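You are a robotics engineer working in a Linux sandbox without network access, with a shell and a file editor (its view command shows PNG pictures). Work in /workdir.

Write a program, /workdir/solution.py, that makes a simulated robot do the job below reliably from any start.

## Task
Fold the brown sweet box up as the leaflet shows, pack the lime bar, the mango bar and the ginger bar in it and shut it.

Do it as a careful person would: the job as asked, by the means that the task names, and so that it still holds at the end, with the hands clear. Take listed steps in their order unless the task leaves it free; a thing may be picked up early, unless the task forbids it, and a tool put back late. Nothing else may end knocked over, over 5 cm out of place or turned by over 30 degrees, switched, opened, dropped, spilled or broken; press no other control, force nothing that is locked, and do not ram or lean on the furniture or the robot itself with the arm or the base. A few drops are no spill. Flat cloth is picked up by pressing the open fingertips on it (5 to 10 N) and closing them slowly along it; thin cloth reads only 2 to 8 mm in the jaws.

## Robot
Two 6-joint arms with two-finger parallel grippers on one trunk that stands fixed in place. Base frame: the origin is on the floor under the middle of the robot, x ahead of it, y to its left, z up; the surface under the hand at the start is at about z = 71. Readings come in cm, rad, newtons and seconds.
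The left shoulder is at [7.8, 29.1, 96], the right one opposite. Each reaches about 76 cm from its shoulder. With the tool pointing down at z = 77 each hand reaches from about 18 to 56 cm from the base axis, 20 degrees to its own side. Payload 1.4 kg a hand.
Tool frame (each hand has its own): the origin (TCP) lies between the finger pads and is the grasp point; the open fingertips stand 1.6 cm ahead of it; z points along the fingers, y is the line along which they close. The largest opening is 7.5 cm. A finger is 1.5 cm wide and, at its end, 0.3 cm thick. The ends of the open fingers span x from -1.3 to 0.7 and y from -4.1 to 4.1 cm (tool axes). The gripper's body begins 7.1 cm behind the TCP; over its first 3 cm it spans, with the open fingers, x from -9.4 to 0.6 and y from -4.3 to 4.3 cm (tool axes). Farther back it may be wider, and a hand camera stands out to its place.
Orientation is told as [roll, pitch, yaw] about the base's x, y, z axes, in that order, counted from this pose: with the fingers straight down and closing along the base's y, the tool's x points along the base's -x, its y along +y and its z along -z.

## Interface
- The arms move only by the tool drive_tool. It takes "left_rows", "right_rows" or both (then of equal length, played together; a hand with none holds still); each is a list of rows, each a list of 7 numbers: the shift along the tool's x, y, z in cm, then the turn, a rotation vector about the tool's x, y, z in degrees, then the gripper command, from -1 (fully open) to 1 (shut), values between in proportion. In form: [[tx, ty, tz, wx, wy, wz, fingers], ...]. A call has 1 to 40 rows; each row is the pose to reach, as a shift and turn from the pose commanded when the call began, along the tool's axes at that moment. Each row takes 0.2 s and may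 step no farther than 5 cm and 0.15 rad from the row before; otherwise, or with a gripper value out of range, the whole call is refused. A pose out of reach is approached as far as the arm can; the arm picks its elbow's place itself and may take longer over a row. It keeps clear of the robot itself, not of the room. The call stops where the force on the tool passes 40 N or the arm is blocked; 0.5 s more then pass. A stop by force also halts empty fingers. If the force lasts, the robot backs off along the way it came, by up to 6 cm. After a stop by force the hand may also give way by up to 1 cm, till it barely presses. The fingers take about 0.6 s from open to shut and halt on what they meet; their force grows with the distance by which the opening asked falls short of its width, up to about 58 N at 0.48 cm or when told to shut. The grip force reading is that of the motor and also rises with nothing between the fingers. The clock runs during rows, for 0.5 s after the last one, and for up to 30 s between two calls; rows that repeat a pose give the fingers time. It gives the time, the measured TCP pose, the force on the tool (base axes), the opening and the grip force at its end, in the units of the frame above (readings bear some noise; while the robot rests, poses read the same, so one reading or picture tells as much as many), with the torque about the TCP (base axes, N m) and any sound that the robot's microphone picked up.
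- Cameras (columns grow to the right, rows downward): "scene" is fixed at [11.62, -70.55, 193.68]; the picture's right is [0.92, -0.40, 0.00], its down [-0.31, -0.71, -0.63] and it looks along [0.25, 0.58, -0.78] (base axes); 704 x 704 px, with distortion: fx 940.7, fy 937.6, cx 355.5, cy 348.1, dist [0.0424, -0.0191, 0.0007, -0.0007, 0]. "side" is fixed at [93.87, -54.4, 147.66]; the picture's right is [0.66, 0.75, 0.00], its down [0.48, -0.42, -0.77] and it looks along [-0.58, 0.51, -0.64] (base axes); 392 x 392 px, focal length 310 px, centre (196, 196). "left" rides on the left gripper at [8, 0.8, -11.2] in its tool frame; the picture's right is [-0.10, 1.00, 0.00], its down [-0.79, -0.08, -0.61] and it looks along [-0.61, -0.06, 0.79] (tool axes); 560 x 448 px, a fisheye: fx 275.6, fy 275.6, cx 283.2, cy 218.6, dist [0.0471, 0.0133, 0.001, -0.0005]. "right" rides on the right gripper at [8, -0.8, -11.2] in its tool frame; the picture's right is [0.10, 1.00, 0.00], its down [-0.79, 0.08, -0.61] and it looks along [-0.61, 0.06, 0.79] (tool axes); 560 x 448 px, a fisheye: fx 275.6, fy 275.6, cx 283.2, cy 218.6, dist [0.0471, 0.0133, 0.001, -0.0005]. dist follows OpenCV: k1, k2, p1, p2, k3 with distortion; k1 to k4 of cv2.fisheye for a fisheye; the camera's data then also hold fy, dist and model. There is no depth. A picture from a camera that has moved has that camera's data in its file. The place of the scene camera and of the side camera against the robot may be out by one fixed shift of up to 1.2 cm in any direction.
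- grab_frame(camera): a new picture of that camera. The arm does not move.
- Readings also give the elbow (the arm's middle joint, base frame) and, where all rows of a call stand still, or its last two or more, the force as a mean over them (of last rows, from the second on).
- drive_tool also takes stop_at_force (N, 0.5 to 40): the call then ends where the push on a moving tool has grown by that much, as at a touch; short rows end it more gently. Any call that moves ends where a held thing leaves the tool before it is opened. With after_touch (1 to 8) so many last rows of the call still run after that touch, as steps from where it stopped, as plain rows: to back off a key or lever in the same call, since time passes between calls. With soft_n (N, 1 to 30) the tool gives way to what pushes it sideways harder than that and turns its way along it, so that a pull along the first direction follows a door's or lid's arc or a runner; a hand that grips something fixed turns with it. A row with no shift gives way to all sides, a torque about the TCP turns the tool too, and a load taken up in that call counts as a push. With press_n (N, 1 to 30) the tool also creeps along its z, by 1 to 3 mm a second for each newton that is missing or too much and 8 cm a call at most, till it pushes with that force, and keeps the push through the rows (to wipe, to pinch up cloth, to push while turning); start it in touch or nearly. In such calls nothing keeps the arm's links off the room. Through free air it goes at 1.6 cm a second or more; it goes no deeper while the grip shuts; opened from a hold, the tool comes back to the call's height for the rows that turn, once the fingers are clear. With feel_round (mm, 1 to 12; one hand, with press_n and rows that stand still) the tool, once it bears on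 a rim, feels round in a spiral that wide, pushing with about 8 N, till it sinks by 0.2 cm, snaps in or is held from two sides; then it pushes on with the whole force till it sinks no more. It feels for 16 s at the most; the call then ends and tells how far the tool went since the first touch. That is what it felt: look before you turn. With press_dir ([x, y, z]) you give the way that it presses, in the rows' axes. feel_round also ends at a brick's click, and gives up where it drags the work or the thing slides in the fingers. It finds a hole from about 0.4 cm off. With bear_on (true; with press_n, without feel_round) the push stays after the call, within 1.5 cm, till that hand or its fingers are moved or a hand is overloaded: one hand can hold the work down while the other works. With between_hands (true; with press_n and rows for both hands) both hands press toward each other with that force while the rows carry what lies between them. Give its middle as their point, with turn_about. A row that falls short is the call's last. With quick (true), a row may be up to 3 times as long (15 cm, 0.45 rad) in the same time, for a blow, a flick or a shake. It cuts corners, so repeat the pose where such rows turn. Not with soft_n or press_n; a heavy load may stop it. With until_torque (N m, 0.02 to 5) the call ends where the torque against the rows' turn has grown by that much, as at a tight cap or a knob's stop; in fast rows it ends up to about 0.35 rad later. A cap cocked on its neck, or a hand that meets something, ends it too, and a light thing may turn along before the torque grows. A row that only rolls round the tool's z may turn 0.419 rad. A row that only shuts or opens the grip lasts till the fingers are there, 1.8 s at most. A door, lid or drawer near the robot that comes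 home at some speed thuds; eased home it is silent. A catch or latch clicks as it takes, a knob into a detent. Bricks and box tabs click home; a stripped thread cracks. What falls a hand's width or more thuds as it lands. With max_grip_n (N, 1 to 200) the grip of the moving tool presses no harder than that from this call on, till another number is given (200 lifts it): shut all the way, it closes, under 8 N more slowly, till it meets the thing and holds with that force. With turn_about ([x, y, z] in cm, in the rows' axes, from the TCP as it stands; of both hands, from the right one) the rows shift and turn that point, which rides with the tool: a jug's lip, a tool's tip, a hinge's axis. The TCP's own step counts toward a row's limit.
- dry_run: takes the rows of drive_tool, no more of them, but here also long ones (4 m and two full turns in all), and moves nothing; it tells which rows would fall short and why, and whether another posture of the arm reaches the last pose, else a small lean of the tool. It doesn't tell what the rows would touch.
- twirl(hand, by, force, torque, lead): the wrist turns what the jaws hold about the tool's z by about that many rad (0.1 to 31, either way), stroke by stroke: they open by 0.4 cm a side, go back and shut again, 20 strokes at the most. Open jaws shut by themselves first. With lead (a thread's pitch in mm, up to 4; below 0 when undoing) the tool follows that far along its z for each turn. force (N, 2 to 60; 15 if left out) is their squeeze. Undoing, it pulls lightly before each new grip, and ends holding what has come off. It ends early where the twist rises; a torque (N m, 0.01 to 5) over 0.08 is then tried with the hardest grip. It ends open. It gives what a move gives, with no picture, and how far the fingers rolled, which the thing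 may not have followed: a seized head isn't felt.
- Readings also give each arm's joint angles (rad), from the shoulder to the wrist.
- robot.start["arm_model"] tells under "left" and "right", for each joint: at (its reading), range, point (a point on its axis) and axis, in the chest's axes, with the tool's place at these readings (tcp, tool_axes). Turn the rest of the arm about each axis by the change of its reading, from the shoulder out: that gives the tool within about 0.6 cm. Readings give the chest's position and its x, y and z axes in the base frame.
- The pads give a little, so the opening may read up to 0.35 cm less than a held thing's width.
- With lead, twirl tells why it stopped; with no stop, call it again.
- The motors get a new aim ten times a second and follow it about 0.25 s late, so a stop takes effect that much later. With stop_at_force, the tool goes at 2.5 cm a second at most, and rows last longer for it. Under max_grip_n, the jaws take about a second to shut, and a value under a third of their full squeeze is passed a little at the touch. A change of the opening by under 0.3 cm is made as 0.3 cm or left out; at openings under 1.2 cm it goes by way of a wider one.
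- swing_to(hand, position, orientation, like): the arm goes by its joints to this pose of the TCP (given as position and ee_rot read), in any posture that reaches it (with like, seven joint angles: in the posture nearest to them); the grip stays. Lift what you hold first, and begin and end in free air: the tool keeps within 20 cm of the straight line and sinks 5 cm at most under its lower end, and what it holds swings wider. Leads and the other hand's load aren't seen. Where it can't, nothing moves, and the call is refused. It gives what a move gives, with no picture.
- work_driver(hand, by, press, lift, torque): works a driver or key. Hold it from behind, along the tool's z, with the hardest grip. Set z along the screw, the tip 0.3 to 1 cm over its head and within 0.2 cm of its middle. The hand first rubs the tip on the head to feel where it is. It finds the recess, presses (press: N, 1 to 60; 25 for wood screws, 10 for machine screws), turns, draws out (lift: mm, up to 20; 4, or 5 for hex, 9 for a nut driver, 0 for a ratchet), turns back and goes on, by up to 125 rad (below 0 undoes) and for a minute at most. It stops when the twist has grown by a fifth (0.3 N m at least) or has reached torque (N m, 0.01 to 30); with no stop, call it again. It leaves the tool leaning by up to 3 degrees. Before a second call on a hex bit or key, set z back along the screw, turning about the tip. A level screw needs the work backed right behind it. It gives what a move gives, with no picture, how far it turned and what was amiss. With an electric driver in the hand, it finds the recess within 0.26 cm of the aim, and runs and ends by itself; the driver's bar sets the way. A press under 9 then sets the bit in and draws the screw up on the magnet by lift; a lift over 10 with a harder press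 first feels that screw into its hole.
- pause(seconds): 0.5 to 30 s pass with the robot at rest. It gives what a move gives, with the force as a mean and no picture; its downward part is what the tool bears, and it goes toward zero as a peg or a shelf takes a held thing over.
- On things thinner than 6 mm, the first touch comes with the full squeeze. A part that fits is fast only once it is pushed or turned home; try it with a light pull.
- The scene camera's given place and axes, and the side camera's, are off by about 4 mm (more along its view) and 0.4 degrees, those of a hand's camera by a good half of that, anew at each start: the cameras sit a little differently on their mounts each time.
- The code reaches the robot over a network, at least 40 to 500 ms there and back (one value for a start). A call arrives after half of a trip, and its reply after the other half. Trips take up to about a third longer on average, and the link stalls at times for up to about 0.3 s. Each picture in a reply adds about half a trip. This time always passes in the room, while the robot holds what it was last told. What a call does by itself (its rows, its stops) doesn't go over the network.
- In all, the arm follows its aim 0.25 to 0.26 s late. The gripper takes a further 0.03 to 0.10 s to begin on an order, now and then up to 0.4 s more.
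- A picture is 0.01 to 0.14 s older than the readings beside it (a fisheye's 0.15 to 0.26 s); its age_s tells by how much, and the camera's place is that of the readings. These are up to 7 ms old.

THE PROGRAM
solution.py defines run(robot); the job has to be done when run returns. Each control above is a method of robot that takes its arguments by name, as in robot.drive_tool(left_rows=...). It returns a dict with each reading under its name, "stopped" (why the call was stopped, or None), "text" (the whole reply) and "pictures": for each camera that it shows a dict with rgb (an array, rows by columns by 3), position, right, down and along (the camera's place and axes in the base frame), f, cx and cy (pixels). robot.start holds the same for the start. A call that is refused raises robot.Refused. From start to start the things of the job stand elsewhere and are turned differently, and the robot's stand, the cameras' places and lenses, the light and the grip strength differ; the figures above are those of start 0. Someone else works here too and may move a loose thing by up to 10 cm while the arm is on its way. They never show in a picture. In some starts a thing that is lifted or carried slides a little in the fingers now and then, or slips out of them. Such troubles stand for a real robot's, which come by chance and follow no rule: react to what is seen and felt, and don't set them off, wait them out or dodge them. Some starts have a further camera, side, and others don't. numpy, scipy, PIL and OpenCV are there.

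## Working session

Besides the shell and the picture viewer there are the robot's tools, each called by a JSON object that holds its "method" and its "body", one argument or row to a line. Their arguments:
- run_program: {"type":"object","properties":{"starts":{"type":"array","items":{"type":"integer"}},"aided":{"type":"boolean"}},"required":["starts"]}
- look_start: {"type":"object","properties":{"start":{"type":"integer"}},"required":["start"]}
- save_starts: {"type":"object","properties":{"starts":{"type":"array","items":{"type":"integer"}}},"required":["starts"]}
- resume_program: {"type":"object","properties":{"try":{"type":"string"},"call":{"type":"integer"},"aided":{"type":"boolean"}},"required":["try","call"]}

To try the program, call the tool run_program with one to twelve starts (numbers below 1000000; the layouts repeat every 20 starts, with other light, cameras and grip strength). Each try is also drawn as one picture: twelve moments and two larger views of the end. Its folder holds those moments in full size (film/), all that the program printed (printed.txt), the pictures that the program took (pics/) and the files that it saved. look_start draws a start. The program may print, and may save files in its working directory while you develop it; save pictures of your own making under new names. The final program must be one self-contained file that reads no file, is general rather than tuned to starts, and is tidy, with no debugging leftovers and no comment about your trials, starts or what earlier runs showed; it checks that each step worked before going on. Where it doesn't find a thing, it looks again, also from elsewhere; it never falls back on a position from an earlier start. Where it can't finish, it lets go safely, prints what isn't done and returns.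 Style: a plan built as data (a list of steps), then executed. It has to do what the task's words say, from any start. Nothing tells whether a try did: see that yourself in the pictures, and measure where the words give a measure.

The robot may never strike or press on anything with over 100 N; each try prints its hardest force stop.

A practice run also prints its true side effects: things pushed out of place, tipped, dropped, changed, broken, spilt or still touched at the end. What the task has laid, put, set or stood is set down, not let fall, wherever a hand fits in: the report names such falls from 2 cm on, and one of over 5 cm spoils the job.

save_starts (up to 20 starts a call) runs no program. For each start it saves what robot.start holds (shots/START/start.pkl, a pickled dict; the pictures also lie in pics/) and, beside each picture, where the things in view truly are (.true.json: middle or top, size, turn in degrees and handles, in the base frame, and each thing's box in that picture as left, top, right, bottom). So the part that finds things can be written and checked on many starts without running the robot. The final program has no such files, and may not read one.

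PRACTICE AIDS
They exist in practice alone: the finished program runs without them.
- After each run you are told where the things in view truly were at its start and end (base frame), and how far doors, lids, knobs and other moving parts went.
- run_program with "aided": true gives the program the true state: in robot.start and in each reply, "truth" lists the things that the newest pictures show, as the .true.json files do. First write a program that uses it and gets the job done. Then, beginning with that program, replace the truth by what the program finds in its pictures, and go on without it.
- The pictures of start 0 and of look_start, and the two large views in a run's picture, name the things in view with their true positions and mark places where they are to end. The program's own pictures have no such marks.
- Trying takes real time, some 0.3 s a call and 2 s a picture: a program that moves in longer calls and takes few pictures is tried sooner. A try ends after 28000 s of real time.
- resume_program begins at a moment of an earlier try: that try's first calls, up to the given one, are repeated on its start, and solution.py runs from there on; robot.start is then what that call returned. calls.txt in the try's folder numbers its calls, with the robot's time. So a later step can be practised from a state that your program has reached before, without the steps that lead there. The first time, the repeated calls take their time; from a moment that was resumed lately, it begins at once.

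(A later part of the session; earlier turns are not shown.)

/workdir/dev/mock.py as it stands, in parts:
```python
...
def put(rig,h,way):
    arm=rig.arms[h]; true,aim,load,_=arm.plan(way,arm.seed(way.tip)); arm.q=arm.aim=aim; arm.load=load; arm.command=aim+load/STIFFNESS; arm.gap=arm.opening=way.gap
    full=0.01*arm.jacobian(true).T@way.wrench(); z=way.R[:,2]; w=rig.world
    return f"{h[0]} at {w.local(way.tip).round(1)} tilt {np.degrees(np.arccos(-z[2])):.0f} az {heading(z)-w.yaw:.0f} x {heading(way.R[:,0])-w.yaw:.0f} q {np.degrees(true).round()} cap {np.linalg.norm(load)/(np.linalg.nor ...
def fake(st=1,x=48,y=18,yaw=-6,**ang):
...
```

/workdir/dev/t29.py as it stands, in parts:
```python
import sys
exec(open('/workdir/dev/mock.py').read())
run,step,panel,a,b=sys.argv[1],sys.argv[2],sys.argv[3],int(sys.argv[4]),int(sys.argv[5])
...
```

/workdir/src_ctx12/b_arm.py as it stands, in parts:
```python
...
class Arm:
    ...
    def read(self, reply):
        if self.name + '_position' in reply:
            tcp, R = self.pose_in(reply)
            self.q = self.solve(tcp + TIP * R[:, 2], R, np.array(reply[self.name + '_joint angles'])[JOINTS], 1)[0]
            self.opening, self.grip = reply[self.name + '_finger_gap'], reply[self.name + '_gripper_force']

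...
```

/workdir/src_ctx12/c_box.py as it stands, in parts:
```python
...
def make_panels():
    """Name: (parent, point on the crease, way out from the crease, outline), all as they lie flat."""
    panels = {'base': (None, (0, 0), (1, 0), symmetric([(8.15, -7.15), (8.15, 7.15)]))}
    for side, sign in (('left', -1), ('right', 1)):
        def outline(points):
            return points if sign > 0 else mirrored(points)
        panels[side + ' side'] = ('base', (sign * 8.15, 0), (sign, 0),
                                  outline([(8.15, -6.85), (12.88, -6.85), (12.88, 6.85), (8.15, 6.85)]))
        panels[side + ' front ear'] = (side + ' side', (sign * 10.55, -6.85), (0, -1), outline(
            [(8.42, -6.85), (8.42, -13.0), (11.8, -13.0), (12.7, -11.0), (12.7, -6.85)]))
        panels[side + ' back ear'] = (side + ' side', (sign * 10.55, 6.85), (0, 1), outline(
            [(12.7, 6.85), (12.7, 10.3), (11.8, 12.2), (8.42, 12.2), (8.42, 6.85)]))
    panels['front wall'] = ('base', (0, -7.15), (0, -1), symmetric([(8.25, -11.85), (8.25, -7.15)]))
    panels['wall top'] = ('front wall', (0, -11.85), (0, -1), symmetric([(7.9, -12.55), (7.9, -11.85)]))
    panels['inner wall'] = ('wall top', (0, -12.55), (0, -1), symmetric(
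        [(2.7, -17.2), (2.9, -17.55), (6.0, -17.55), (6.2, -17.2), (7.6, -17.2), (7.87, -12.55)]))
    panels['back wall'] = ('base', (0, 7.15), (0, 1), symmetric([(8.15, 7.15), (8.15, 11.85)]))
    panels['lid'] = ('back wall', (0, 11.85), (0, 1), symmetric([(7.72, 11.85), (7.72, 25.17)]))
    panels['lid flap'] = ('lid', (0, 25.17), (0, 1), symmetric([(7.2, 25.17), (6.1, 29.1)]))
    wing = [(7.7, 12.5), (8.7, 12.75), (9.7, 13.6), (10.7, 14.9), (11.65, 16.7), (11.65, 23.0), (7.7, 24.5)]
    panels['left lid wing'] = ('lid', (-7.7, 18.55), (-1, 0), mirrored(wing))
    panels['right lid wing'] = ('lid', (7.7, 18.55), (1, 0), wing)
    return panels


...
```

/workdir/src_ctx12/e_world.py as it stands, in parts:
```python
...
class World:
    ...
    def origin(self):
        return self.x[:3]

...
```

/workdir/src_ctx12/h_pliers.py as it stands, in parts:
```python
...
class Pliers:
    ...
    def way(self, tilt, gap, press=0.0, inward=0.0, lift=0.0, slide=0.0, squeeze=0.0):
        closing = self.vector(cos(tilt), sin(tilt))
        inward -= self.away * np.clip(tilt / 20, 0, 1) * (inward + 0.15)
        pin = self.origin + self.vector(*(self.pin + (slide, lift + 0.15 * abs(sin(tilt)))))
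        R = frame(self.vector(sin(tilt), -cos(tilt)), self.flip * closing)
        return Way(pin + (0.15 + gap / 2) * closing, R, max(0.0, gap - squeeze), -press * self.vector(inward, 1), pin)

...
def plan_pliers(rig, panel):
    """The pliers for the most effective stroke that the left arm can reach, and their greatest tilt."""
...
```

```bash
cd /workdir && for r in 054 055 058 059; do echo "--- $r"; cut -c1-210 runs/${r}_start1/out.txt | tail -42; done; cat dev/mock.py | head -80
```

```text
--- 054
resumed roll 524 mismatch 0.02
== roll @525 t=886.0
  #528 r 0.76/77 box 40.3 11.3 -10 err(-1.8 -0.1 -0.1 1 t0) ls 79/81 lfe 87/87 lbe 83/84 rs 70/72 rfe 90/90 rbe 80/81 fw 49/49 iw 63/64
      force [-0.19  2.29 -2.95] miss [-0.34 -0.38 -0.84]    #534 true {'iw': 80.1, 'fw': 69.7, 'rs': 71.7, 'ls': 80.9}
      force [-0.2   2.87 -2.8 ] miss [-0.33 -0.3  -0.72]    #537 true {'iw': 80.1, 'fw': 79.0, 'rs': 71.7, 'ls': 80.8}
      force [-0.68  1.71 -2.92] miss [-0.35 -0.39 -0.64]    #542 true {'iw': 74.9, 'fw': 90.1, 'rfe': 102.0, 'rs': 72.3, 'ls': 80.8}
      force [-2.34 -0.93 -3.52] miss [-0.22 -0.1  -0.02]    #547 true {'wt': 2.4, 'iw': 82.1, 'fw': 86.0, 'rfe': 100.4, 'rs': 73.6, 'ls': 80.6}
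      force [-2.45  1.39 -9.69] miss [-0.16 -0.19 -0.33]    #552 true {'wt': 2.3, 'iw': 85.8, 'fw': 87.9, 'rfe': 104.1, 'rs': 75.7, 'ls': 80.6}
      force [ -0.67   2.97 -13.73] miss [-0.07 -0.31 -0.64]    #557 true {'wt': 6.5, 'iw': 90.1, 'fw': 92.4, 'rfe': 112.1, 'lfe': 105.6, 'rs': 82.1, 'ls': 81.2}
      force [  0.61   4.59 -13.12] miss [-0.13 -0.3  -1.39]    #562 true {'iw': 99.1, 'fw': 91.9, 'rfe': 110.4, 'lfe': 103.5, 'rs': 83.9, 'ls': 82.4}
      force [  0.62   4.13 -12.33] miss [-0.21 -0.48 -2.04]    #565 true {'wt': -2.7, 'iw': 106.9, 'fw': 91.4, 'rfe': 108.5, 'lfe': 101.3, 'rs': 85.6, 'ls': 83.7}
      force [  0.16   3.39 -11.63] miss [-0.38 -0.27 -1.28]    #569 true {'wt': 19.8, 'iw': 128.0, 'fw': 90.5, 'rs': 86.6, 'ls': 86.5}
      force [ -0.38   2.51 -10.85] miss [-0.43 -0.31 -1.24]    #574 true {'wt': 48.9, 'iw': 122.7, 'fw': 90.5, 'rs': 87.5, 'ls': 87.4}
     r tip [ 0.41 -6.6   2.72] z [ 0.01  0.01 -1.  ] dq [-0.3 -1.  -0.7  0.7 -0.2 -0.2] gap 0.86
    #576 true {'wt': 56.1, 'iw': 121.9, 'fw': 90.6, 'rs': 87.6, 'ls': 87.6}
    #578 true {'wt': 57.7, 'iw': 121.1, 'fw': 90.6, 'rfe': 90.0, 'rbe': 80.6, 'lfe': 90.0, 'lbe': 83.9, 'rs': 87.8, 'ls': 87.8}
    #580 true {'iw': 79.6, 'fw': 55.7, 'wt': 30.3, 'rfe': 87.3, 'lfe': 87.2, 'rbe': 80.6, 'lbe': 83.9, 'rs': 80.4, 'ls': 81.1}
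    #583 true {'rbe': 80.6, 'iw': 79.1, 'lbe': 83.9, 'wt': 30.2, 'rs': 79.5, 'fw': 53.1, 'ls': 81.1, 'rfe': 87.3, 'lfe': 87.2}
== end @584 t=950.3
--- 055
      force [-0.17 -2.13 -1.13] miss [ 0.45 -0.04 -0.42]    #574 true {'iw': 124.5, 'fw': 90.4, 'wt': 38.9, 'rs': 87.8, 'ls': 87.8}
      force [ 2.04 -0.72 -5.46] miss [ 0.3   0.02 -0.41]    #579 true {'iw': 122.0, 'fw': 90.5, 'wt': 52.2, 'rs': 88.0, 'ls': 88.1}
== home @580 t=952.6
   #581 stopped in row 6 (right hand): the held thing left the tool; the commanded pose is now the measured one
  go 1.6 1.1 6 0 None G 4.3     r tip [-0.47 -6.64  1.75] z [-0.01  0.   -1.  ] dq [ 0.   0.1  0.1 -0.2  0.1  0. ] gap 1.11
    #583 true {'iw': 120.9, 'fw': 90.5, 'wt': 54.3, 'rs': 88.1, 'ls': 88.1}
  go 0.6 1.1 10 0 None G 4.1     r tip [-0.28 -6.7   0.23] z [-0. -0. -1.] dq [ 0.3  0.4  0.1 -0.3 -0.2  0.4] gap 1.11
    #585 true {'fw': 90.5, 'iw': 120.8, 'wt': 55.8, 'rs': 88.1, 'ls': 88.1}
  go 0.6 0 10 0 30 G 35.3     r tip [-0.28 -6.77  0.25] z [-0.01 -0.   -1.  ] dq [ 0.2  0.1  0.6 -0.6 -0.2  0.5] gap 0.84
    #587 true {'fw': 90.6, 'iw': 121.3, 'wt': 58.0, 'rs': 88.1, 'ls': 88.1}
  go 0.6 1.3 2 0 None G 1.4     r tip [-0.18 -6.54  0.32] z [-0.01  0.01 -1.  ] dq [ 0.1  0.6 -0.4 -0.3 -0.6  0.3] gap 1.32
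    #589 true {'fw': 90.4, 'iw': 120.6, 'wt': 53.2, 'rs': 88.0, 'ls': 88.1}
  go 3.5 1.3 -2 0 None G 3.6     r tip [-0.03 -6.47  3.04] z [ 0.    0.01 -1.  ] dq [ 0.2  0.6 -0.1 -0.9 -0.1  0.3] gap 1.34
    #591 true {'wt': 45.7, 'iw': 121.0, 'fw': 90.2, 'rs': 87.7, 'ls': 87.7}
  go 3.5 0 0 0 12 G 8.0     r tip [-0.01 -6.55  3.01] z [ 0.  0. -1.] dq [ 0.2  1.  -0.8 -0.3  0.   0.3] gap 1.13
    #593 true {'wt': 48.8, 'iw': 122.5, 'fw': 90.5, 'rs': 87.8, 'ls': 87.8}
  go 0.5 0 14 0 None G 8.6     r tip [ 0.13 -6.63  0.17] z [ 0.01  0.   -1.  ] dq [ 0.1  0.4 -0.2 -0.6  0.3  0.3] gap 0.92
    #595 true {'fw': 90.6, 'iw': 120.1, 'wt': 59.0, 'rs': 88.0, 'ls': 88.0}
  go 0.5 0 22 0 None G 8.9     r tip [ 0.06 -6.56  0.11] z [ 0.01  0.   -1.  ] dq [ 0.2  0.7 -0.5 -0.5  0.2  0.3] gap 0.92
    #597 true {'fw': 90.5, 'iw': 119.8, 'wt': 59.4, 'rs': 88.0, 'ls': 88.0}
  go 0.6 1.3 2 0 None G 5.2     r tip [ 0.23 -6.35  0.35] z [ 0.01  0.02 -1.  ] dq [ 0.1  0.2 -0.  -1.4  0.   0. ] gap 1.39
    #599 true {'fw': 90.4, 'iw': 121.4, 'wt': 51.2, 'rs': 87.8, 'ls': 87.8}
  go 2.5 1.3 -2 0 None G 2.4     r tip [ 0.23 -6.4   1.92] z [ 0.01  0.01 -1.  ] dq [ 0.1  1.2 -1.1 -0.7  0.1  0.1] gap 1.34
    #601 true {'iw': 120.8, 'fw': 90.4, 'wt': 50.5, 'rs': 87.8, 'ls': 87.8}
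  go 2.5 1.0 0 10 30 G 19.0     r tip [ 0.35 -6.57  1.97] z [ 0.02  0.17 -0.99] dq [ 0.3  0.8 -0.4 -1.1  1.4  0.5] gap 1.22
    #603 true {'iw': 121.4, 'fw': 90.4, 'wt': 52.3, 'rs': 87.8, 'ls': 87.9}
  go 0.5 1.0 14 10 None G 20.1     r tip [ 0.24 -6.47  1.61] z [ 0.02  0.17 -0.98] dq [ 0.4 -0.9 -0.9  1.1  0.9  0.1] gap 1.24
    #605 true {'iw': 121.0, 'fw': 90.4, 'wt': 52.9, 'rs': 87.9, 'ls': 87.9}
  go 0.5 0 22 10 None G 30.2     r tip [ 0.04 -6.58  1.41] z [ 0.01  0.16 -0.99] dq [ 0.5 -0.5 -1.3  1.7  1.1  0.2] gap 1.22
    #607 true {'iw': 120.4, 'fw': 90.3, 'wt': 54.3, 'rs': 87.9, 'ls': 87.9}
  go 0.6 1.3 2 0 None G 11.6     r tip [ 0.25 -6.3   0.33] z [ 0.01  0.02 -1.  ] dq [ 0.   0.6 -0.6 -1.  -0.2  0.2] gap 1.39
    #609 true {'fw': 90.5, 'iw': 121.3, 'wt': 51.1, 'rs': 87.6, 'ls': 87.6}
   #610 stopped in row 3 (right hand): the held thing left the tool; the commanded pose is now the measured one
  go 2.5 1.3 -2 0 None G 2.5     r tip [ 0.38 -6.4   0.53] z [ 0.02  0.   -1.  ] dq [ 0.1  0.  -0.   0.   0.1  0.1] gap 1.24
    #612 true {'fw': 90.4, 'iw': 120.4, 'wt': 54.4, 'rs': 87.7, 'ls': 87.7}
  go 2.5 0 0 0 50 G 43.5     r tip [ 0.2  -6.62  0.81] z [ 0.01 -0.   -1.  ] dq [ 0.2  1.9  0.  -2.2  0.7  0.3] gap 0.84
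    #614 true {'fw': 90.6, 'iw': 121.6, 'wt': 57.7, 'rs': 87.8, 'ls': 87.8}
  go 0.5 0 22 0 None G 43.3     r tip [ 0.19 -6.46  0.23] z [ 0.02  0.01 -1.  ] dq [ 0.3 -0.5  1.5 -2.3  0.7  0.5] gap 0.84
    #616 true {'fw': 90.5, 'iw': 120.3, 'wt': 59.1, 'rs': 87.9, 'ls': 87.9}
  go 0.5 0 22 15 None G 55.1     r tip [ 0.09 -6.83  0.21] z [ 0.04  0.22 -0.97] dq [ 1.   0.3 -0.4  0.3  3.2  1.8] gap 1.05
    #618 true {'fw': 90.4, 'iw': 119.8, 'wt': 58.7, 'bw': -11.7, 'rs': 87.9, 'ls': 87.9}
== end @619 t=1011.3
--- 058
resumed home 580 mismatch 0.03
== home @581 t=953.7
      force [-1.79 -1.14 -0.8 ] miss [ 0.12 -0.31 -0.27]    #587 true {'iw': 122.3, 'fw': 90.0, 'wt': 40.9, 'rs': 87.8, 'ls': 87.8}
      force [-1.31 -2.71  0.5 ] miss [ 0.12 -0.1   0.04]    #592 true {'iw': 123.7, 'fw': 90.4, 'wt': 43.7, 'ls': 88.0, 'rs': 88.0}
     r tip [-3.57 -6.65  1.83] z [ 0.64  0.   -0.76] dq [-0.  -0.1  0.2 -0.   0.3  0.2] gap 1.2
  #599 l 0.71/73 box 40.3 11.5 -11 err(-1.6 -0.1 -0.2 0 t0) ls 88/88 lfe 90/90 lbe 83/84 rs 87/88 rfe 90/90 rbe 80/81 fw 89/90 wt 57/54 iw 121~2/121
      force [ 0.23 -0.2  -0.35] miss [ 0.13 -0.07 -0.06]    #601 true {'iw': 121.2, 'fw': 90.5, 'wt': 54.0, 'ls': 88.1, 'rs': 88.1}
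      force [ 0.38 -0.24 -0.35] miss [ 0.12 -0.03  0.04]    #603 true {'iw': 121.2, 'fw': 90.5, 'wt': 54.0, 'rs': 88.1, 'ls': 88.1}
  #605 l 0.77/42 box 40.2 11.5 -11 err(-1.5 -0.1 -0.2 0 t0)
== home2 @606 t=986.0
0 0.88 8.8     l tip [ 5.4  -6.46  5.12] z [ 0.   -0.43 -0.9 ] dq [-0.1 -0.7  1.1 -0.7 -0.2 -0.2] gap 0.06
    #608 true {'iw': 120.2, 'fw': 90.6, 'wt': 59.0}
8 0.88 9.3     l tip [ 5.39 -6.39  4.94] z [-0.   -0.42 -0.91] dq [-0.  -0.1  0.3 -0.1  0.4  0. ] gap 0.08
    #610 true {'iw': 119.7, 'fw': 90.5, 'wt': 59.7}
14 0.88 9.8     l tip [ 5.32 -6.45  4.85] z [-0.01 -0.42 -0.91] dq [ 0.   0.   0.3 -0.   0.1 -0.1] gap 0.08
    #612 true {'iw': 119.3, 'fw': 90.5, 'wt': 60.2}
   #613 stopped in row 7 (left hand): the force on the tool passed its limit at 40 N (the readings are from after the stop); the commanded pose is now the measured one
   #614  right hand out of reach, approached as far as the arm can=row 9 (row 9: the arm would meet the other arm; short by 0.8 cm and 0.052 rad)
20 1.55 9.9     l tip [ 4.62 -3.31  0.47] z [-0.03 -0.32 -0.95] dq [-1.4  0.2 -0.7 -0.8  1.9 -0.3] gap 0.0
    #615 true {'fw': 90.1, 'iw': 119.5, 'wt': 52.2}
   #616  left hand out of reach, approached as far as the arm can=row 2 (row 2: the arm would meet the other arm; short by 0.8 cm and 0.017 rad)
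25 1.55 10.0     l tip [ 4.7  -3.3   0.46] z [-0.03 -0.32 -0.95] dq [0. 0. 0. 0. 0. 0.] gap 0.0
    #617 true {'fw': 90.1, 'iw': 119.5, 'wt': 52.1}
   #618  left hand out of reach, approached as far as the arm can=row 2 (row 2: the arm would meet the other arm; short by 0.7 cm and 0.017 rad)
30 1.57 9.9     l tip [ 4.71 -3.3   0.46] z [-0.03 -0.32 -0.95] dq [0. 0. 0. 0. 0. 0.] gap 0.0
    #619 true {'fw': 90.1, 'iw': 119.6, 'wt': 52.0}
1.68 7.9    #621 true {'fw': 90.0, 'iw': 119.4, 'wt': 50.6}
   #622  right hand out of reach, approached as far as the arm can=row 1 (row 1: the arm would meet the other arm; short by 0.4 cm and 0.017 rad)
1.64 15.4    #623 true {'fw': 90.1, 'iw': 119.7, 'wt': 50.8}
1.53 33.9    #625 true {'fw': 90.1, 'iw': 120.0, 'wt': 51.5}
    #627 true {'iw': 115.6, 'fw': 89.5, 'wt': 47.3}
    #630 true {'iw': 112.0, 'fw': 88.8, 'wt': 44.3, 'bw': -6.4}
== end @631 t=1010.7
--- 059
resumed home2 606 mismatch 0.02
== home2 @607 t=987.1
jaws 1.5 1.51 1.3    #610 true {'iw': 116.6, 'fw': 89.9, 'wt': 54.5}
jaws 2.2 2.23 0.8    #612 true {'iw': 109.1, 'fw': 89.1, 'wt': 52.5}
3 2.23 1.4     l tip [ 5.38 -6.67  5.09] z [-0.   -0.42 -0.91] dq [-0.2 -0.4  0.6 -0.1 -0.  -0. ] gap 0.06
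    #614 true {'iw': 109.1, 'fw': 89.1, 'wt': 52.5}
7 2.23 0.8     l tip [ 5.35 -6.59  5.03] z [-0.   -0.42 -0.91] dq [-0.2 -0.2  0.3  0.2  0.  -0.2] gap 0.06
    #616 true {'iw': 109.2, 'fw': 89.1, 'wt': 52.5}
11 2.23 0.0     l tip [ 5.33 -6.64  4.94] z [-0.   -0.41 -0.91] dq [ 0.  -0.2  0.4  0.   0.6  0.1] gap 0.06
    #618 true {'iw': 108.9, 'fw': 89.2, 'wt': 52.9}
15 2.23 0.8     l tip [ 5.32 -6.62  4.87] z [-0.   -0.41 -0.91] dq [-0.  -0.2  0.6 -0.1  0.5 -0.1] gap 0.08
    #620 true {'iw': 105.5, 'fw': 89.0, 'wt': 56.8}
19 2.23 0.8     l tip [ 5.27 -6.6   4.78] z [-0.   -0.41 -0.91] dq [-0.  -0.1  0.6 -0.1  0.5 -0.1] gap 0.08
    #622 true {'iw': 99.5, 'fw': 88.8, 'wt': 63.2}
23 2.21 0.0     l tip [ 5.17 -6.47  4.39] z [-0.01 -0.4  -0.91] dq [ 0.   0.4  0.4  0.   0.9 -0.1] gap 0.0
    #624 true {'iw': 83.4, 'fw': 88.6, 'wt': 82.5}
   #625 stopped in row 5 (right hand): the held thing left the tool; the commanded pose is now the measured one heard=click, click
jaws 1.8 1.83 0.1    #626 true {'iw': 98.7, 'fw': 89.5, 'wt': 80.3}
jaws 1.4 1.43 0.0    #628 true {'iw': 98.7, 'fw': 89.5, 'wt': 80.3}
jaws 1.05 1.05 1.6    #630 true {'fw': 89.5, 'iw': 98.9, 'wt': 80.3}
jaws 0.5 0.86 38.1    #632 true {'iw': 100.6, 'fw': 90.0, 'wt': 79.9}
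jaws 4 3.97 0.1    #634 true {'iw': 100.9, 'fw': 89.6, 'wt': 78.1}
    #637 true {'iw': 100.9, 'fw': 89.5, 'wt': 78.1}
== end @638 t=1018.8
# kinematic dry test of planning code (no pictures): returns a rig with the box at a pose
exec(open('/workdir/dev/lib.py').read())
class FakeRobot:
    def __init__(s,st): s.start=load_start(st)
def where(*a): pass
peek=tell=where
def put(rig,h,way):
    arm=rig.arms[h]; true,aim,load,_=arm.plan(way,arm.seed(way.tip)); arm.q=arm.aim=aim; arm.load=load; arm.command=aim+load/STIFFNESS; arm.gap=arm.opening=way.gap
    full=0.01*arm.jacobian(true).T@way.wrench(); z=way.R[:,2]; w=rig.world
    return f"{h[0]} at {w.local(way.tip).round(1)} tilt {np.degrees(np.arccos(-z[2])):.0f} az {heading(z)-w.yaw:.0f} x {heading(way.R[:,0])-w.yaw:.0f} q {np.degrees(true).round()} cap {np.linalg.norm(load)/(np.linalg.norm(full)+1e-9):.2f}"
def fake(st=1,x=48,y=18,yaw=-6,**ang):
    rig=Rig(FakeRobot(st)); rig.world.x[:4]=x,y,73.15,np.radians(yaw)
    for k,v in ang.items(): rig.world.expect(k.replace('_',' '),v,1)
    for h in HANDS:
        arm=rig.arms[h]; az=25*np.sign(arm.points[0,1]); put(rig,h,Way(np.r_[arm.points[0,:2]+24*np.array([cos(az),sin(az)]),96],leaning(az,0,0),7))
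    rig.approach=lambda h,plan,done=lambda:False: None if done() else plan(); rig.look=lambda h: True
    def move(h,ways,*a,**k): rig.said=put(rig,h,ways[-1]); return True
    rig.move=move; rig.wait=lambda s:0
    return rig
def why(rig,hand,ways,coming=None):
    arm=rig.arms[hand]; other=rig.arms[OTHER[hand]].room(coming); q=arm.seed(ways[0].tip); worst={}
    for k,way in enumerate(ways):
        q,aim,load,miss=arm.plan(way,q); c=aim+load/STIFFNESS; room=np.minimum(np.minimum(aim,c)-arm.range[:,0],arm.range[:,1]-np.maximum(aim,c)); b=arm.balls(q,c)
        ap=np.linalg.norm(b[:,None,:3]-other[:,:3],axis=2)-b[:,None,3]-other[:,3]
        for n,v in ((f'J{room.argmin()+1}',room.min()),('miss',0.2-miss),('J4stop',WRIST_STOP-q[3]),('elbow',(min(aim[2],c[2])-0.35)/2),('beam',(b[:10,0]-b[:10,3]).min()/40-0.35),('apart',(ap.min()-1)/25)):
            if v<worst.get(n,(0.12,))[0]: worst[n]=(v,k)
    return ' '.join(f'{n}={v:.2f}@{k}' for n,(v,k) in worst.items()) or 'ok'
def verbose(n=8):
    def choose(self,hand,options,what,coming=None):
        print('   ',what,' | '.join(why(self,hand,o[0],coming) for o in options[:n])); return CH(self,hand,options,what,coming)
    Rig.choose=choose if n else CH
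CH=Rig.choose
def snapped(run,step,st=1):
    d=load_run(run); n,(name,blob,key)=[(n,s) for n,s in d['snaps'].items() if s[0]==step][0]
    r=fake(st); D=unp(blob); D.pop('robot'); r.__dict__.update(D); r.world.__dict__.setdefault('locked',np.zeros(14,bool)); return r
```

```bash
cd /workdir && for r in runs/04[1-3]* runs/06[0-9]* runs/070*; do echo -n "$r: "; grep -h "real s" $r/printed.txt | tr '\n' ' '; grep -h "^==" $r/out.txt | sed -n '1p;$p' | tr '\n' ' '; echo; done; nproc; free -g | head -2; cat dev/o.sh dev/p.sh; cat dev/lib.py | head -40
```

```text
runs/041_start1: real s 891 cpu 20 == find @1 t=1.1 == far @160 t=256.3 
runs/041_start16: real s 847 cpu 23 == find @1 t=1.1 == far @173 t=257.5 
runs/042_start1: real s 544 cpu 23 == far @161 t=257.4 == rfe @368 t=651.0 
runs/043_start1: real s 545 cpu 31 == iw @234 t=386.3 == up @414 t=727.5 
runs/060_start1: real s 1376 cpu 149 == end @639 t=1019.9 == fin @1176 t=1960.5 
runs/061_start1: real s 745 cpu 40 == end @639 t=1019.9 == tuck @650 t=1043.7 
runs/062_start1: real s 1226 cpu 55 == end @639 t=1019.9 == fin @1087 t=1955.6 
runs/063_start1: real s 23 cpu 4 == fin @1088 t=1956.7 == holdr2 @1090 t=1963.0 
runs/064_start1: real s 216 cpu 6 == fin @1088 t=1956.7 == liftlid @1097 t=1978.7 
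runs/065_start1: real s 136 cpu 4 == liftlid @1098 t=1979.8 == last @1132 t=2058.4 
runs/066_start1: real s 126 cpu 9 == last @1133 t=2059.5 == packed @1196 t=2172.0 
runs/067_start1: real s 105 cpu 3 == packed @1197 t=2173.1 == done @1247 t=2238.5 
runs/068_start1: real s 1212 cpu 30 == tuck @652 t=1045.8 == packed @1148 t=1956.7 
runs/069_start1: real s 141 cpu 4 == packed @1149 t=1957.8 == done @1213 t=2047.7 
runs/070_start1: real s 793 cpu 22 == flap @942 t=1560.0 == done @1285 t=2121.0 
2
               total        used        free      shared  buff/cache   available
Mem:               3           0           3           0           0           3
#!/bin/bash
# compact view of a run's prints
sed -E 's/ z \[[^]]*\]//; s/ dq \[[^]]*\]//' /workdir/runs/$1*/out.txt | awk '/ tip /{printf "%s",$0; next}{print}' | tr -s ' ' | tr -d "'" | grep -v '^ *[~^]*$' | cut -c1-${2:-170}
#!/bin/bash
# very compact view: p.sh RUN [cols]
/workdir/dev/o.sh $1 ${3:-100} | sed -E 's/ err\([^)]*\)//; s/tilt/t/; s/ gap / g/; s/ in / i/; s/ G / G/; s/ a / a/; s/: the held thing left the tool/ left/; s/ \((left|right) hand\)//; s/^ //' | awk -v n=${2:-3} '/^==/{if(k%n)printf "\n"; print; k=0; next}{printf "%s%s",$0,(++k%n?" | ":"\n")}'; echo
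import sys,glob,json,pickle,time,os
sys.path.insert(0,'/workdir/dev')
from util import *
for f in sorted(glob.glob('/workdir/src/*.py')): exec(compile(open(f).read(),f,'exec'))
np.set_printoptions(precision=2,suppress=True,linewidth=170)
def draw(fit,s=1.5,text=''):
    e=fit.edges(); im=cv2.resize(fit.view.picture['rgb'],None,fx=s,fy=s,interpolation=cv2.INTER_CUBIC)
    sup,ins=e.support()
    for u,a,b,o in zip(e.pixels,sup,ins,e.sure):
        c=(0,0,255) if not b else ((0,255,0) if o else (0,255,255)) if a>0.4 else ((255,0,0) if o else (255,0,255))
        cv2.circle(im,tuple(int(v) for v in ((u+0.5)*s-0.5)*16),24,c,-1,cv2.LINE_AA,4)
    cv2.putText(im,text,(5,im.shape[0]-10),0,0.55,(255,255,0),1,cv2.LINE_AA); return im
def sheet(ims,n,out='/workdir/v/a.png'):
    ims=list(ims); ims+=[ims[0]*0]*(-len(ims)%n)
    Image.fromarray(np.vstack([np.hstack(ims[k:k+n]) for k in range(0,len(ims),n)])).save(out)
def camR(p):
    u,_,v=np.linalg.svd(np.column_stack([p['right'],p['down'],p['along']])); return u@v
def loose_prior(Rb,tb,sp=1.2,sr=0.06):
    # camera error about a point 14 cm ahead of it
    c=Rb.T@(np.array([0,0,14.])-tb); M=np.eye(6); M[:3,3:]=np.array([cross(c,e) for e in np.eye(3)]).T
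    S=np.eye(20)*np.radians(0.3)**2; S[:6,:6]=M@np.diag([sp**2]*3+[sr**2]*3)@M.T; return S
import io,types
class Loader(pickle.Unpickler):
    def find_class(s,m,n): return globals()[n] if m=='boxdev' else super().find_class(m,n)
def unp(b):
    w=Loader(io.BytesIO(b)).load()
    if isinstance(w,World): w.__dict__.setdefault('locked',np.zeros(14,bool))
    for a in (w.arms if isinstance(w,World) else w['arms']).values(): a.__dict__.setdefault('carried',None)
    return w
def rundir(run=None): return f'/workdir/runs/{run}' if run and os.path.isdir(f'/workdir/runs/{run}') else sorted(glob.glob(f'/workdir/runs/{run or ""}*'))[-1]
def load_run(run=None):
    r=rundir(run); d=pickle.load(open(r+'/dev.pkl','rb')); g=[n for n,name,k,_ in d['log'] if name=='grab_frame']
    f=[p for p in sorted(glob.glob(r+'/pics/*.png'),key=lambda p:int(os.path.basename(p).split('_')[0])) if not os.path.basename(p).startswith('000')]
    d['pic']=dict(zip(g,f[-len(g):] if g else [])); d['dir']=r; return d
```

```bash
cd /workdir && for r in runs/02[6-9]* runs/03* runs/040* runs/041*; do echo -n "$r: "; grep -h "real s" $r/printed.txt | tr '\n' ' '; head -1 $r/out.txt 2>/dev/null| cut -c1-30 | tr '\n' ' '; tail -1 $r/calls.txt | cut -c1-50 | tr '\n' ' '; stat -c '%y' $r/printed.txt | cut -c12-19; done
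```

```text
runs/026_start1: real s 66 cpu 1   #4 l 0.91/85 box 46.8 17.8 - 45 45.7 s grab_frame 08:37:55
runs/027_start1: real s 44 cpu 1   #4 l 0.91/85 box 46.8 17.8 - 27 35.5 s grab_frame 08:39:47
runs/028_start1: real s 47 cpu 1   #4 l 0.91/85 box 46.8 17.8 - 31 29.5 s grab_frame 08:41:52
runs/029_start1: real s 47 cpu 1   #4 l 0.91/85 box 46.8 17.8 - 29 30.4 s grab_frame 08:43:56
runs/030_start1: real s 276 cpu 13 == side @2 t=0 108 173.6 s drive_tool 08:50:16
runs/031_start1: real s 283 cpu 9 == side @2 t=0 88 210.5 s drive_tool 09:01:45
runs/032_start19: real s 51 cpu 2   #0 l WIDE 0.93/144 box 53.8  20 36.2 s grab_frame 09:05:17
runs/033_start16: real s 332 cpu 10 == find @1 t=1.1 124 257.0 s drive_tool 09:14:08
runs/033_start3: real s 559 cpu 26 == find @1 t=1.1 208 437.5 s drive_tool 09:17:54
runs/034_start3: real s 394 cpu 10 resumed far 104 mismatch 0.02 228 489.5 s drive_tool 09:32:35
runs/035_start1: real s 335 cpu 10 == find @1 t=1.1 134 251.0 s drive_tool 09:40:37
runs/035_start16: real s 814 cpu 34 == find @1 t=1.1 318 599.3 s drive_tool 09:48:36
runs/035_start9: real s 93 cpu 2 == find @1 t=1.2 39 69.4 s drive_tool 09:36:36
runs/036_start16: real s 357 cpu 6 resumed far 152 mismatch 0.02 284 547.0 s drive_tool 10:06:03
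runs/037_start1: real s 302 cpu 7 == find @1 t=1.1 128 236.9 s pause 10:25:03
runs/037_start16: real s 273 cpu 12 == find @1 t=1.1 117 208.6 s pause 10:24:34
runs/038_start1: real s 101 cpu 2 resumed far 23 mismatch 0.04 91 91.3 s drive_tool 10:28:19
runs/039_start16: real s 267 cpu 5 resumed far 25 mismatch 0.03 193 210.0 s pause 10:34:45
runs/040_start1: real s 321 cpu 11 == find @1 t=1.1 168 260.5 s drive_tool 10:44:40
runs/041_start1: real s 891 cpu 20 == find @1 t=1.1 441 629.5 s drive_tool 11:02:40
runs/041_start16: real s 847 cpu 23 == find @1 t=1.1 424 584.1 s drive_tool 11:01:56
```

```bash
cd /workdir && cp -r src src_ctx13 && cat > dev/t30.py <<'EOF'
exec(open('/workdir/dev/mock.py').read())
L=dict(left_side=88.7,right_side=88.7,front_wall=89.5,wall_top=78,inner_wall=101,left_front_ear=89.6,right_front_ear=89.6,left_back_ear=82,right_back_ear=82)
for panel in ('left lid wing','right lid wing','lid flap'):
  for x,y,yaw in ((42,11.5,-12),(40.5,11.5,-5),(44,11.5,-12),(46,11.5,-12),(48,11.5,-12),(44,14,-19),(42,9.5,-19),(44,11.5,-5)):
    s=''
    for a in (0,20,60):
        rig=fake(1,x,y,yaw,**L,**{panel.replace(' ','_'):a})
        try:
            p,t=plan_pliers(rig,panel); s+=f' | a{a} tilt {t} at {p.origin[:2].round(1)} cap {put(rig,"left",p.way(t,4.2,21,0.2)).split("cap")[1]}'
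        except Failed as e: s+=' | fail'
    print(panel,x,y,yaw,s)
EOF
python3 dev/t30.py
```

```text
left lid wing 42 11.5 -12  | a0 tilt 34 at [38.5 32. ] cap  1.00 | a20 tilt 34 at [38.5 32. ] cap  1.00 | a60 tilt 27 at [38.5 32. ] cap  1.00
left lid wing 40.5 11.5 -5  | a0 tilt 37 at [34.5 31.4] cap  0.88 | a20 tilt 37 at [34.5 31.4] cap  0.88 | a60 tilt 31 at [34.5 31.4] cap  1.00
left lid wing 44 11.5 -12  | a0 tilt 31 at [40.5 32. ] cap  1.00 | a20 tilt 31 at [40.5 32. ] cap  1.00 | a60 tilt 24 at [40.5 32. ] cap  1.00
left lid wing 46 11.5 -12  | a0 tilt 28 at [42.5 32. ] cap  1.00 | a20 tilt 28 at [42.5 32. ] cap  1.00 | a60 tilt 20 at [42.5 32. ] cap  1.00
left lid wing 48 11.5 -12  | a0 tilt 25 at [44.5 32. ] cap  1.00 | a20 tilt 25 at [44.5 32. ] cap  1.00 | a60 tilt 20 at [44.5 32. ] cap  1.00
left lid wing 44 14 -19  | a0 tilt 25 at [43.  34.8] cap  1.00 | a20 tilt 25 at [43.  34.8] cap  1.00 | a60 tilt 24 at [43.  34.8] cap  1.00
left lid wing 42 9.5 -19  | a0 tilt 31 at [41.  30.3] cap  1.00 | a20 tilt 31 at [41.  30.3] cap  1.00 | a60 tilt 24 at [41.  30.3] cap  1.00
left lid wing 44 11.5 -5  | a0 tilt 34 at [38.  31.4] cap  0.97 | a20 tilt 34 at [38.  31.4] cap  0.97 | a60 tilt 27 at [38.  31.4] cap  1.00
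right lid wing 42 11.5 -12  | a0 tilt 40 at [53.6 28.8] cap  0.74 | a20 tilt 40 at [53.6 28.8] cap  0.74 | a60 tilt 31 at [53.6 28.8] cap  0.95
right lid wing 40.5 11.5 -5  | a0 tilt 40 at [49.9 30.1] cap  0.78 | a20 tilt 40 at [49.9 30.1] cap  0.78 | a60 tilt 31 at [49.9 30.1] cap  1.00
right lid wing 44 11.5 -12  | a0 tilt 40 at [55.6 28.8] cap  0.62 | a20 tilt 40 at [55.6 28.8] cap  0.62 | a60 tilt 31 at [55.6 28.8] cap  0.90
right lid wing 46 11.5 -12  | fail | fail | a60 tilt 31 at [57.6 28.8] cap  0.86
right lid wing 48 11.5 -12  | fail | fail | a60 tilt 31 at [59.6 28.8] cap  0.72
right lid wing 44 14 -19  | fail | fail | a60 tilt 31 at [57.6 29.8] cap  0.72
right lid wing 42 9.5 -19  | a0 tilt 40 at [55.1 23.8] cap  0.62 | a20 tilt 40 at [55.1 23.8] cap  0.62 | a60 tilt 31 at [55.6 25.3] cap  0.91
right lid wing 44 11.5 -5  | a0 tilt 40 at [53.4 30.1] cap  0.72 | a20 tilt 40 at [53.4 30.1] cap  0.72 | a60 tilt 31 at [53.4 30.1] cap  0.93
lid flap 42 11.5 -12  | a0 tilt 40 at [47.2 36.1] cap  1.00 | a20 tilt 40 at [47.2 36.1] cap  1.00 | a60 tilt 31 at [47.2 36.1] cap  1.00
lid flap 40.5 11.5 -5  | a0 tilt 40 at [42.7 36.6] cap  1.00 | a20 tilt 40 at [42.7 36.6] cap  1.00 | a60 tilt 31 at [42.7 36.6] cap  1.00
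lid flap 44 11.5 -12  | a0 tilt 40 at [49.2 36.1] cap  1.00 | a20 tilt 40 at [49.2 36.1] cap  1.00 | a60 tilt 31 at [49.2 36.1] cap  1.00
lid flap 46 11.5 -12  | a0 tilt 40 at [51.2 36.1] cap  0.96 | a20 tilt 40 at [51.2 36.1] cap  0.96 | a60 tilt 31 at [51.2 36.1] cap  1.00
lid flap 48 11.5 -12  | a0 tilt 40 at [50.8 36.6] cap  0.98 | a20 tilt 40 at [50.8 36.6] cap  0.98 | a60 tilt 31 at [53.2 36.1] cap  1.00
lid flap 44 14 -19  | a0 tilt 40 at [49.8 38.6] cap  0.99 | a20 tilt 40 at [49.8 38.6] cap  0.99 | a60 tilt 31 at [52.2 37.8] cap  1.00
lid flap 42 9.5 -19  | a0 tilt 40 at [50.2 33.3] cap  1.00 | a20 tilt 40 at [50.2 33.3] cap  1.00 | a60 tilt 31 at [50.2 33.3] cap  1.00
lid flap 44 11.5 -5  | a0 tilt 40 at [46.2 36.6] cap  1.00 | a20 tilt 40 at [46.2 36.6] cap  1.00 | a60 tilt 31 at [46.2 36.6] cap  1.00
```

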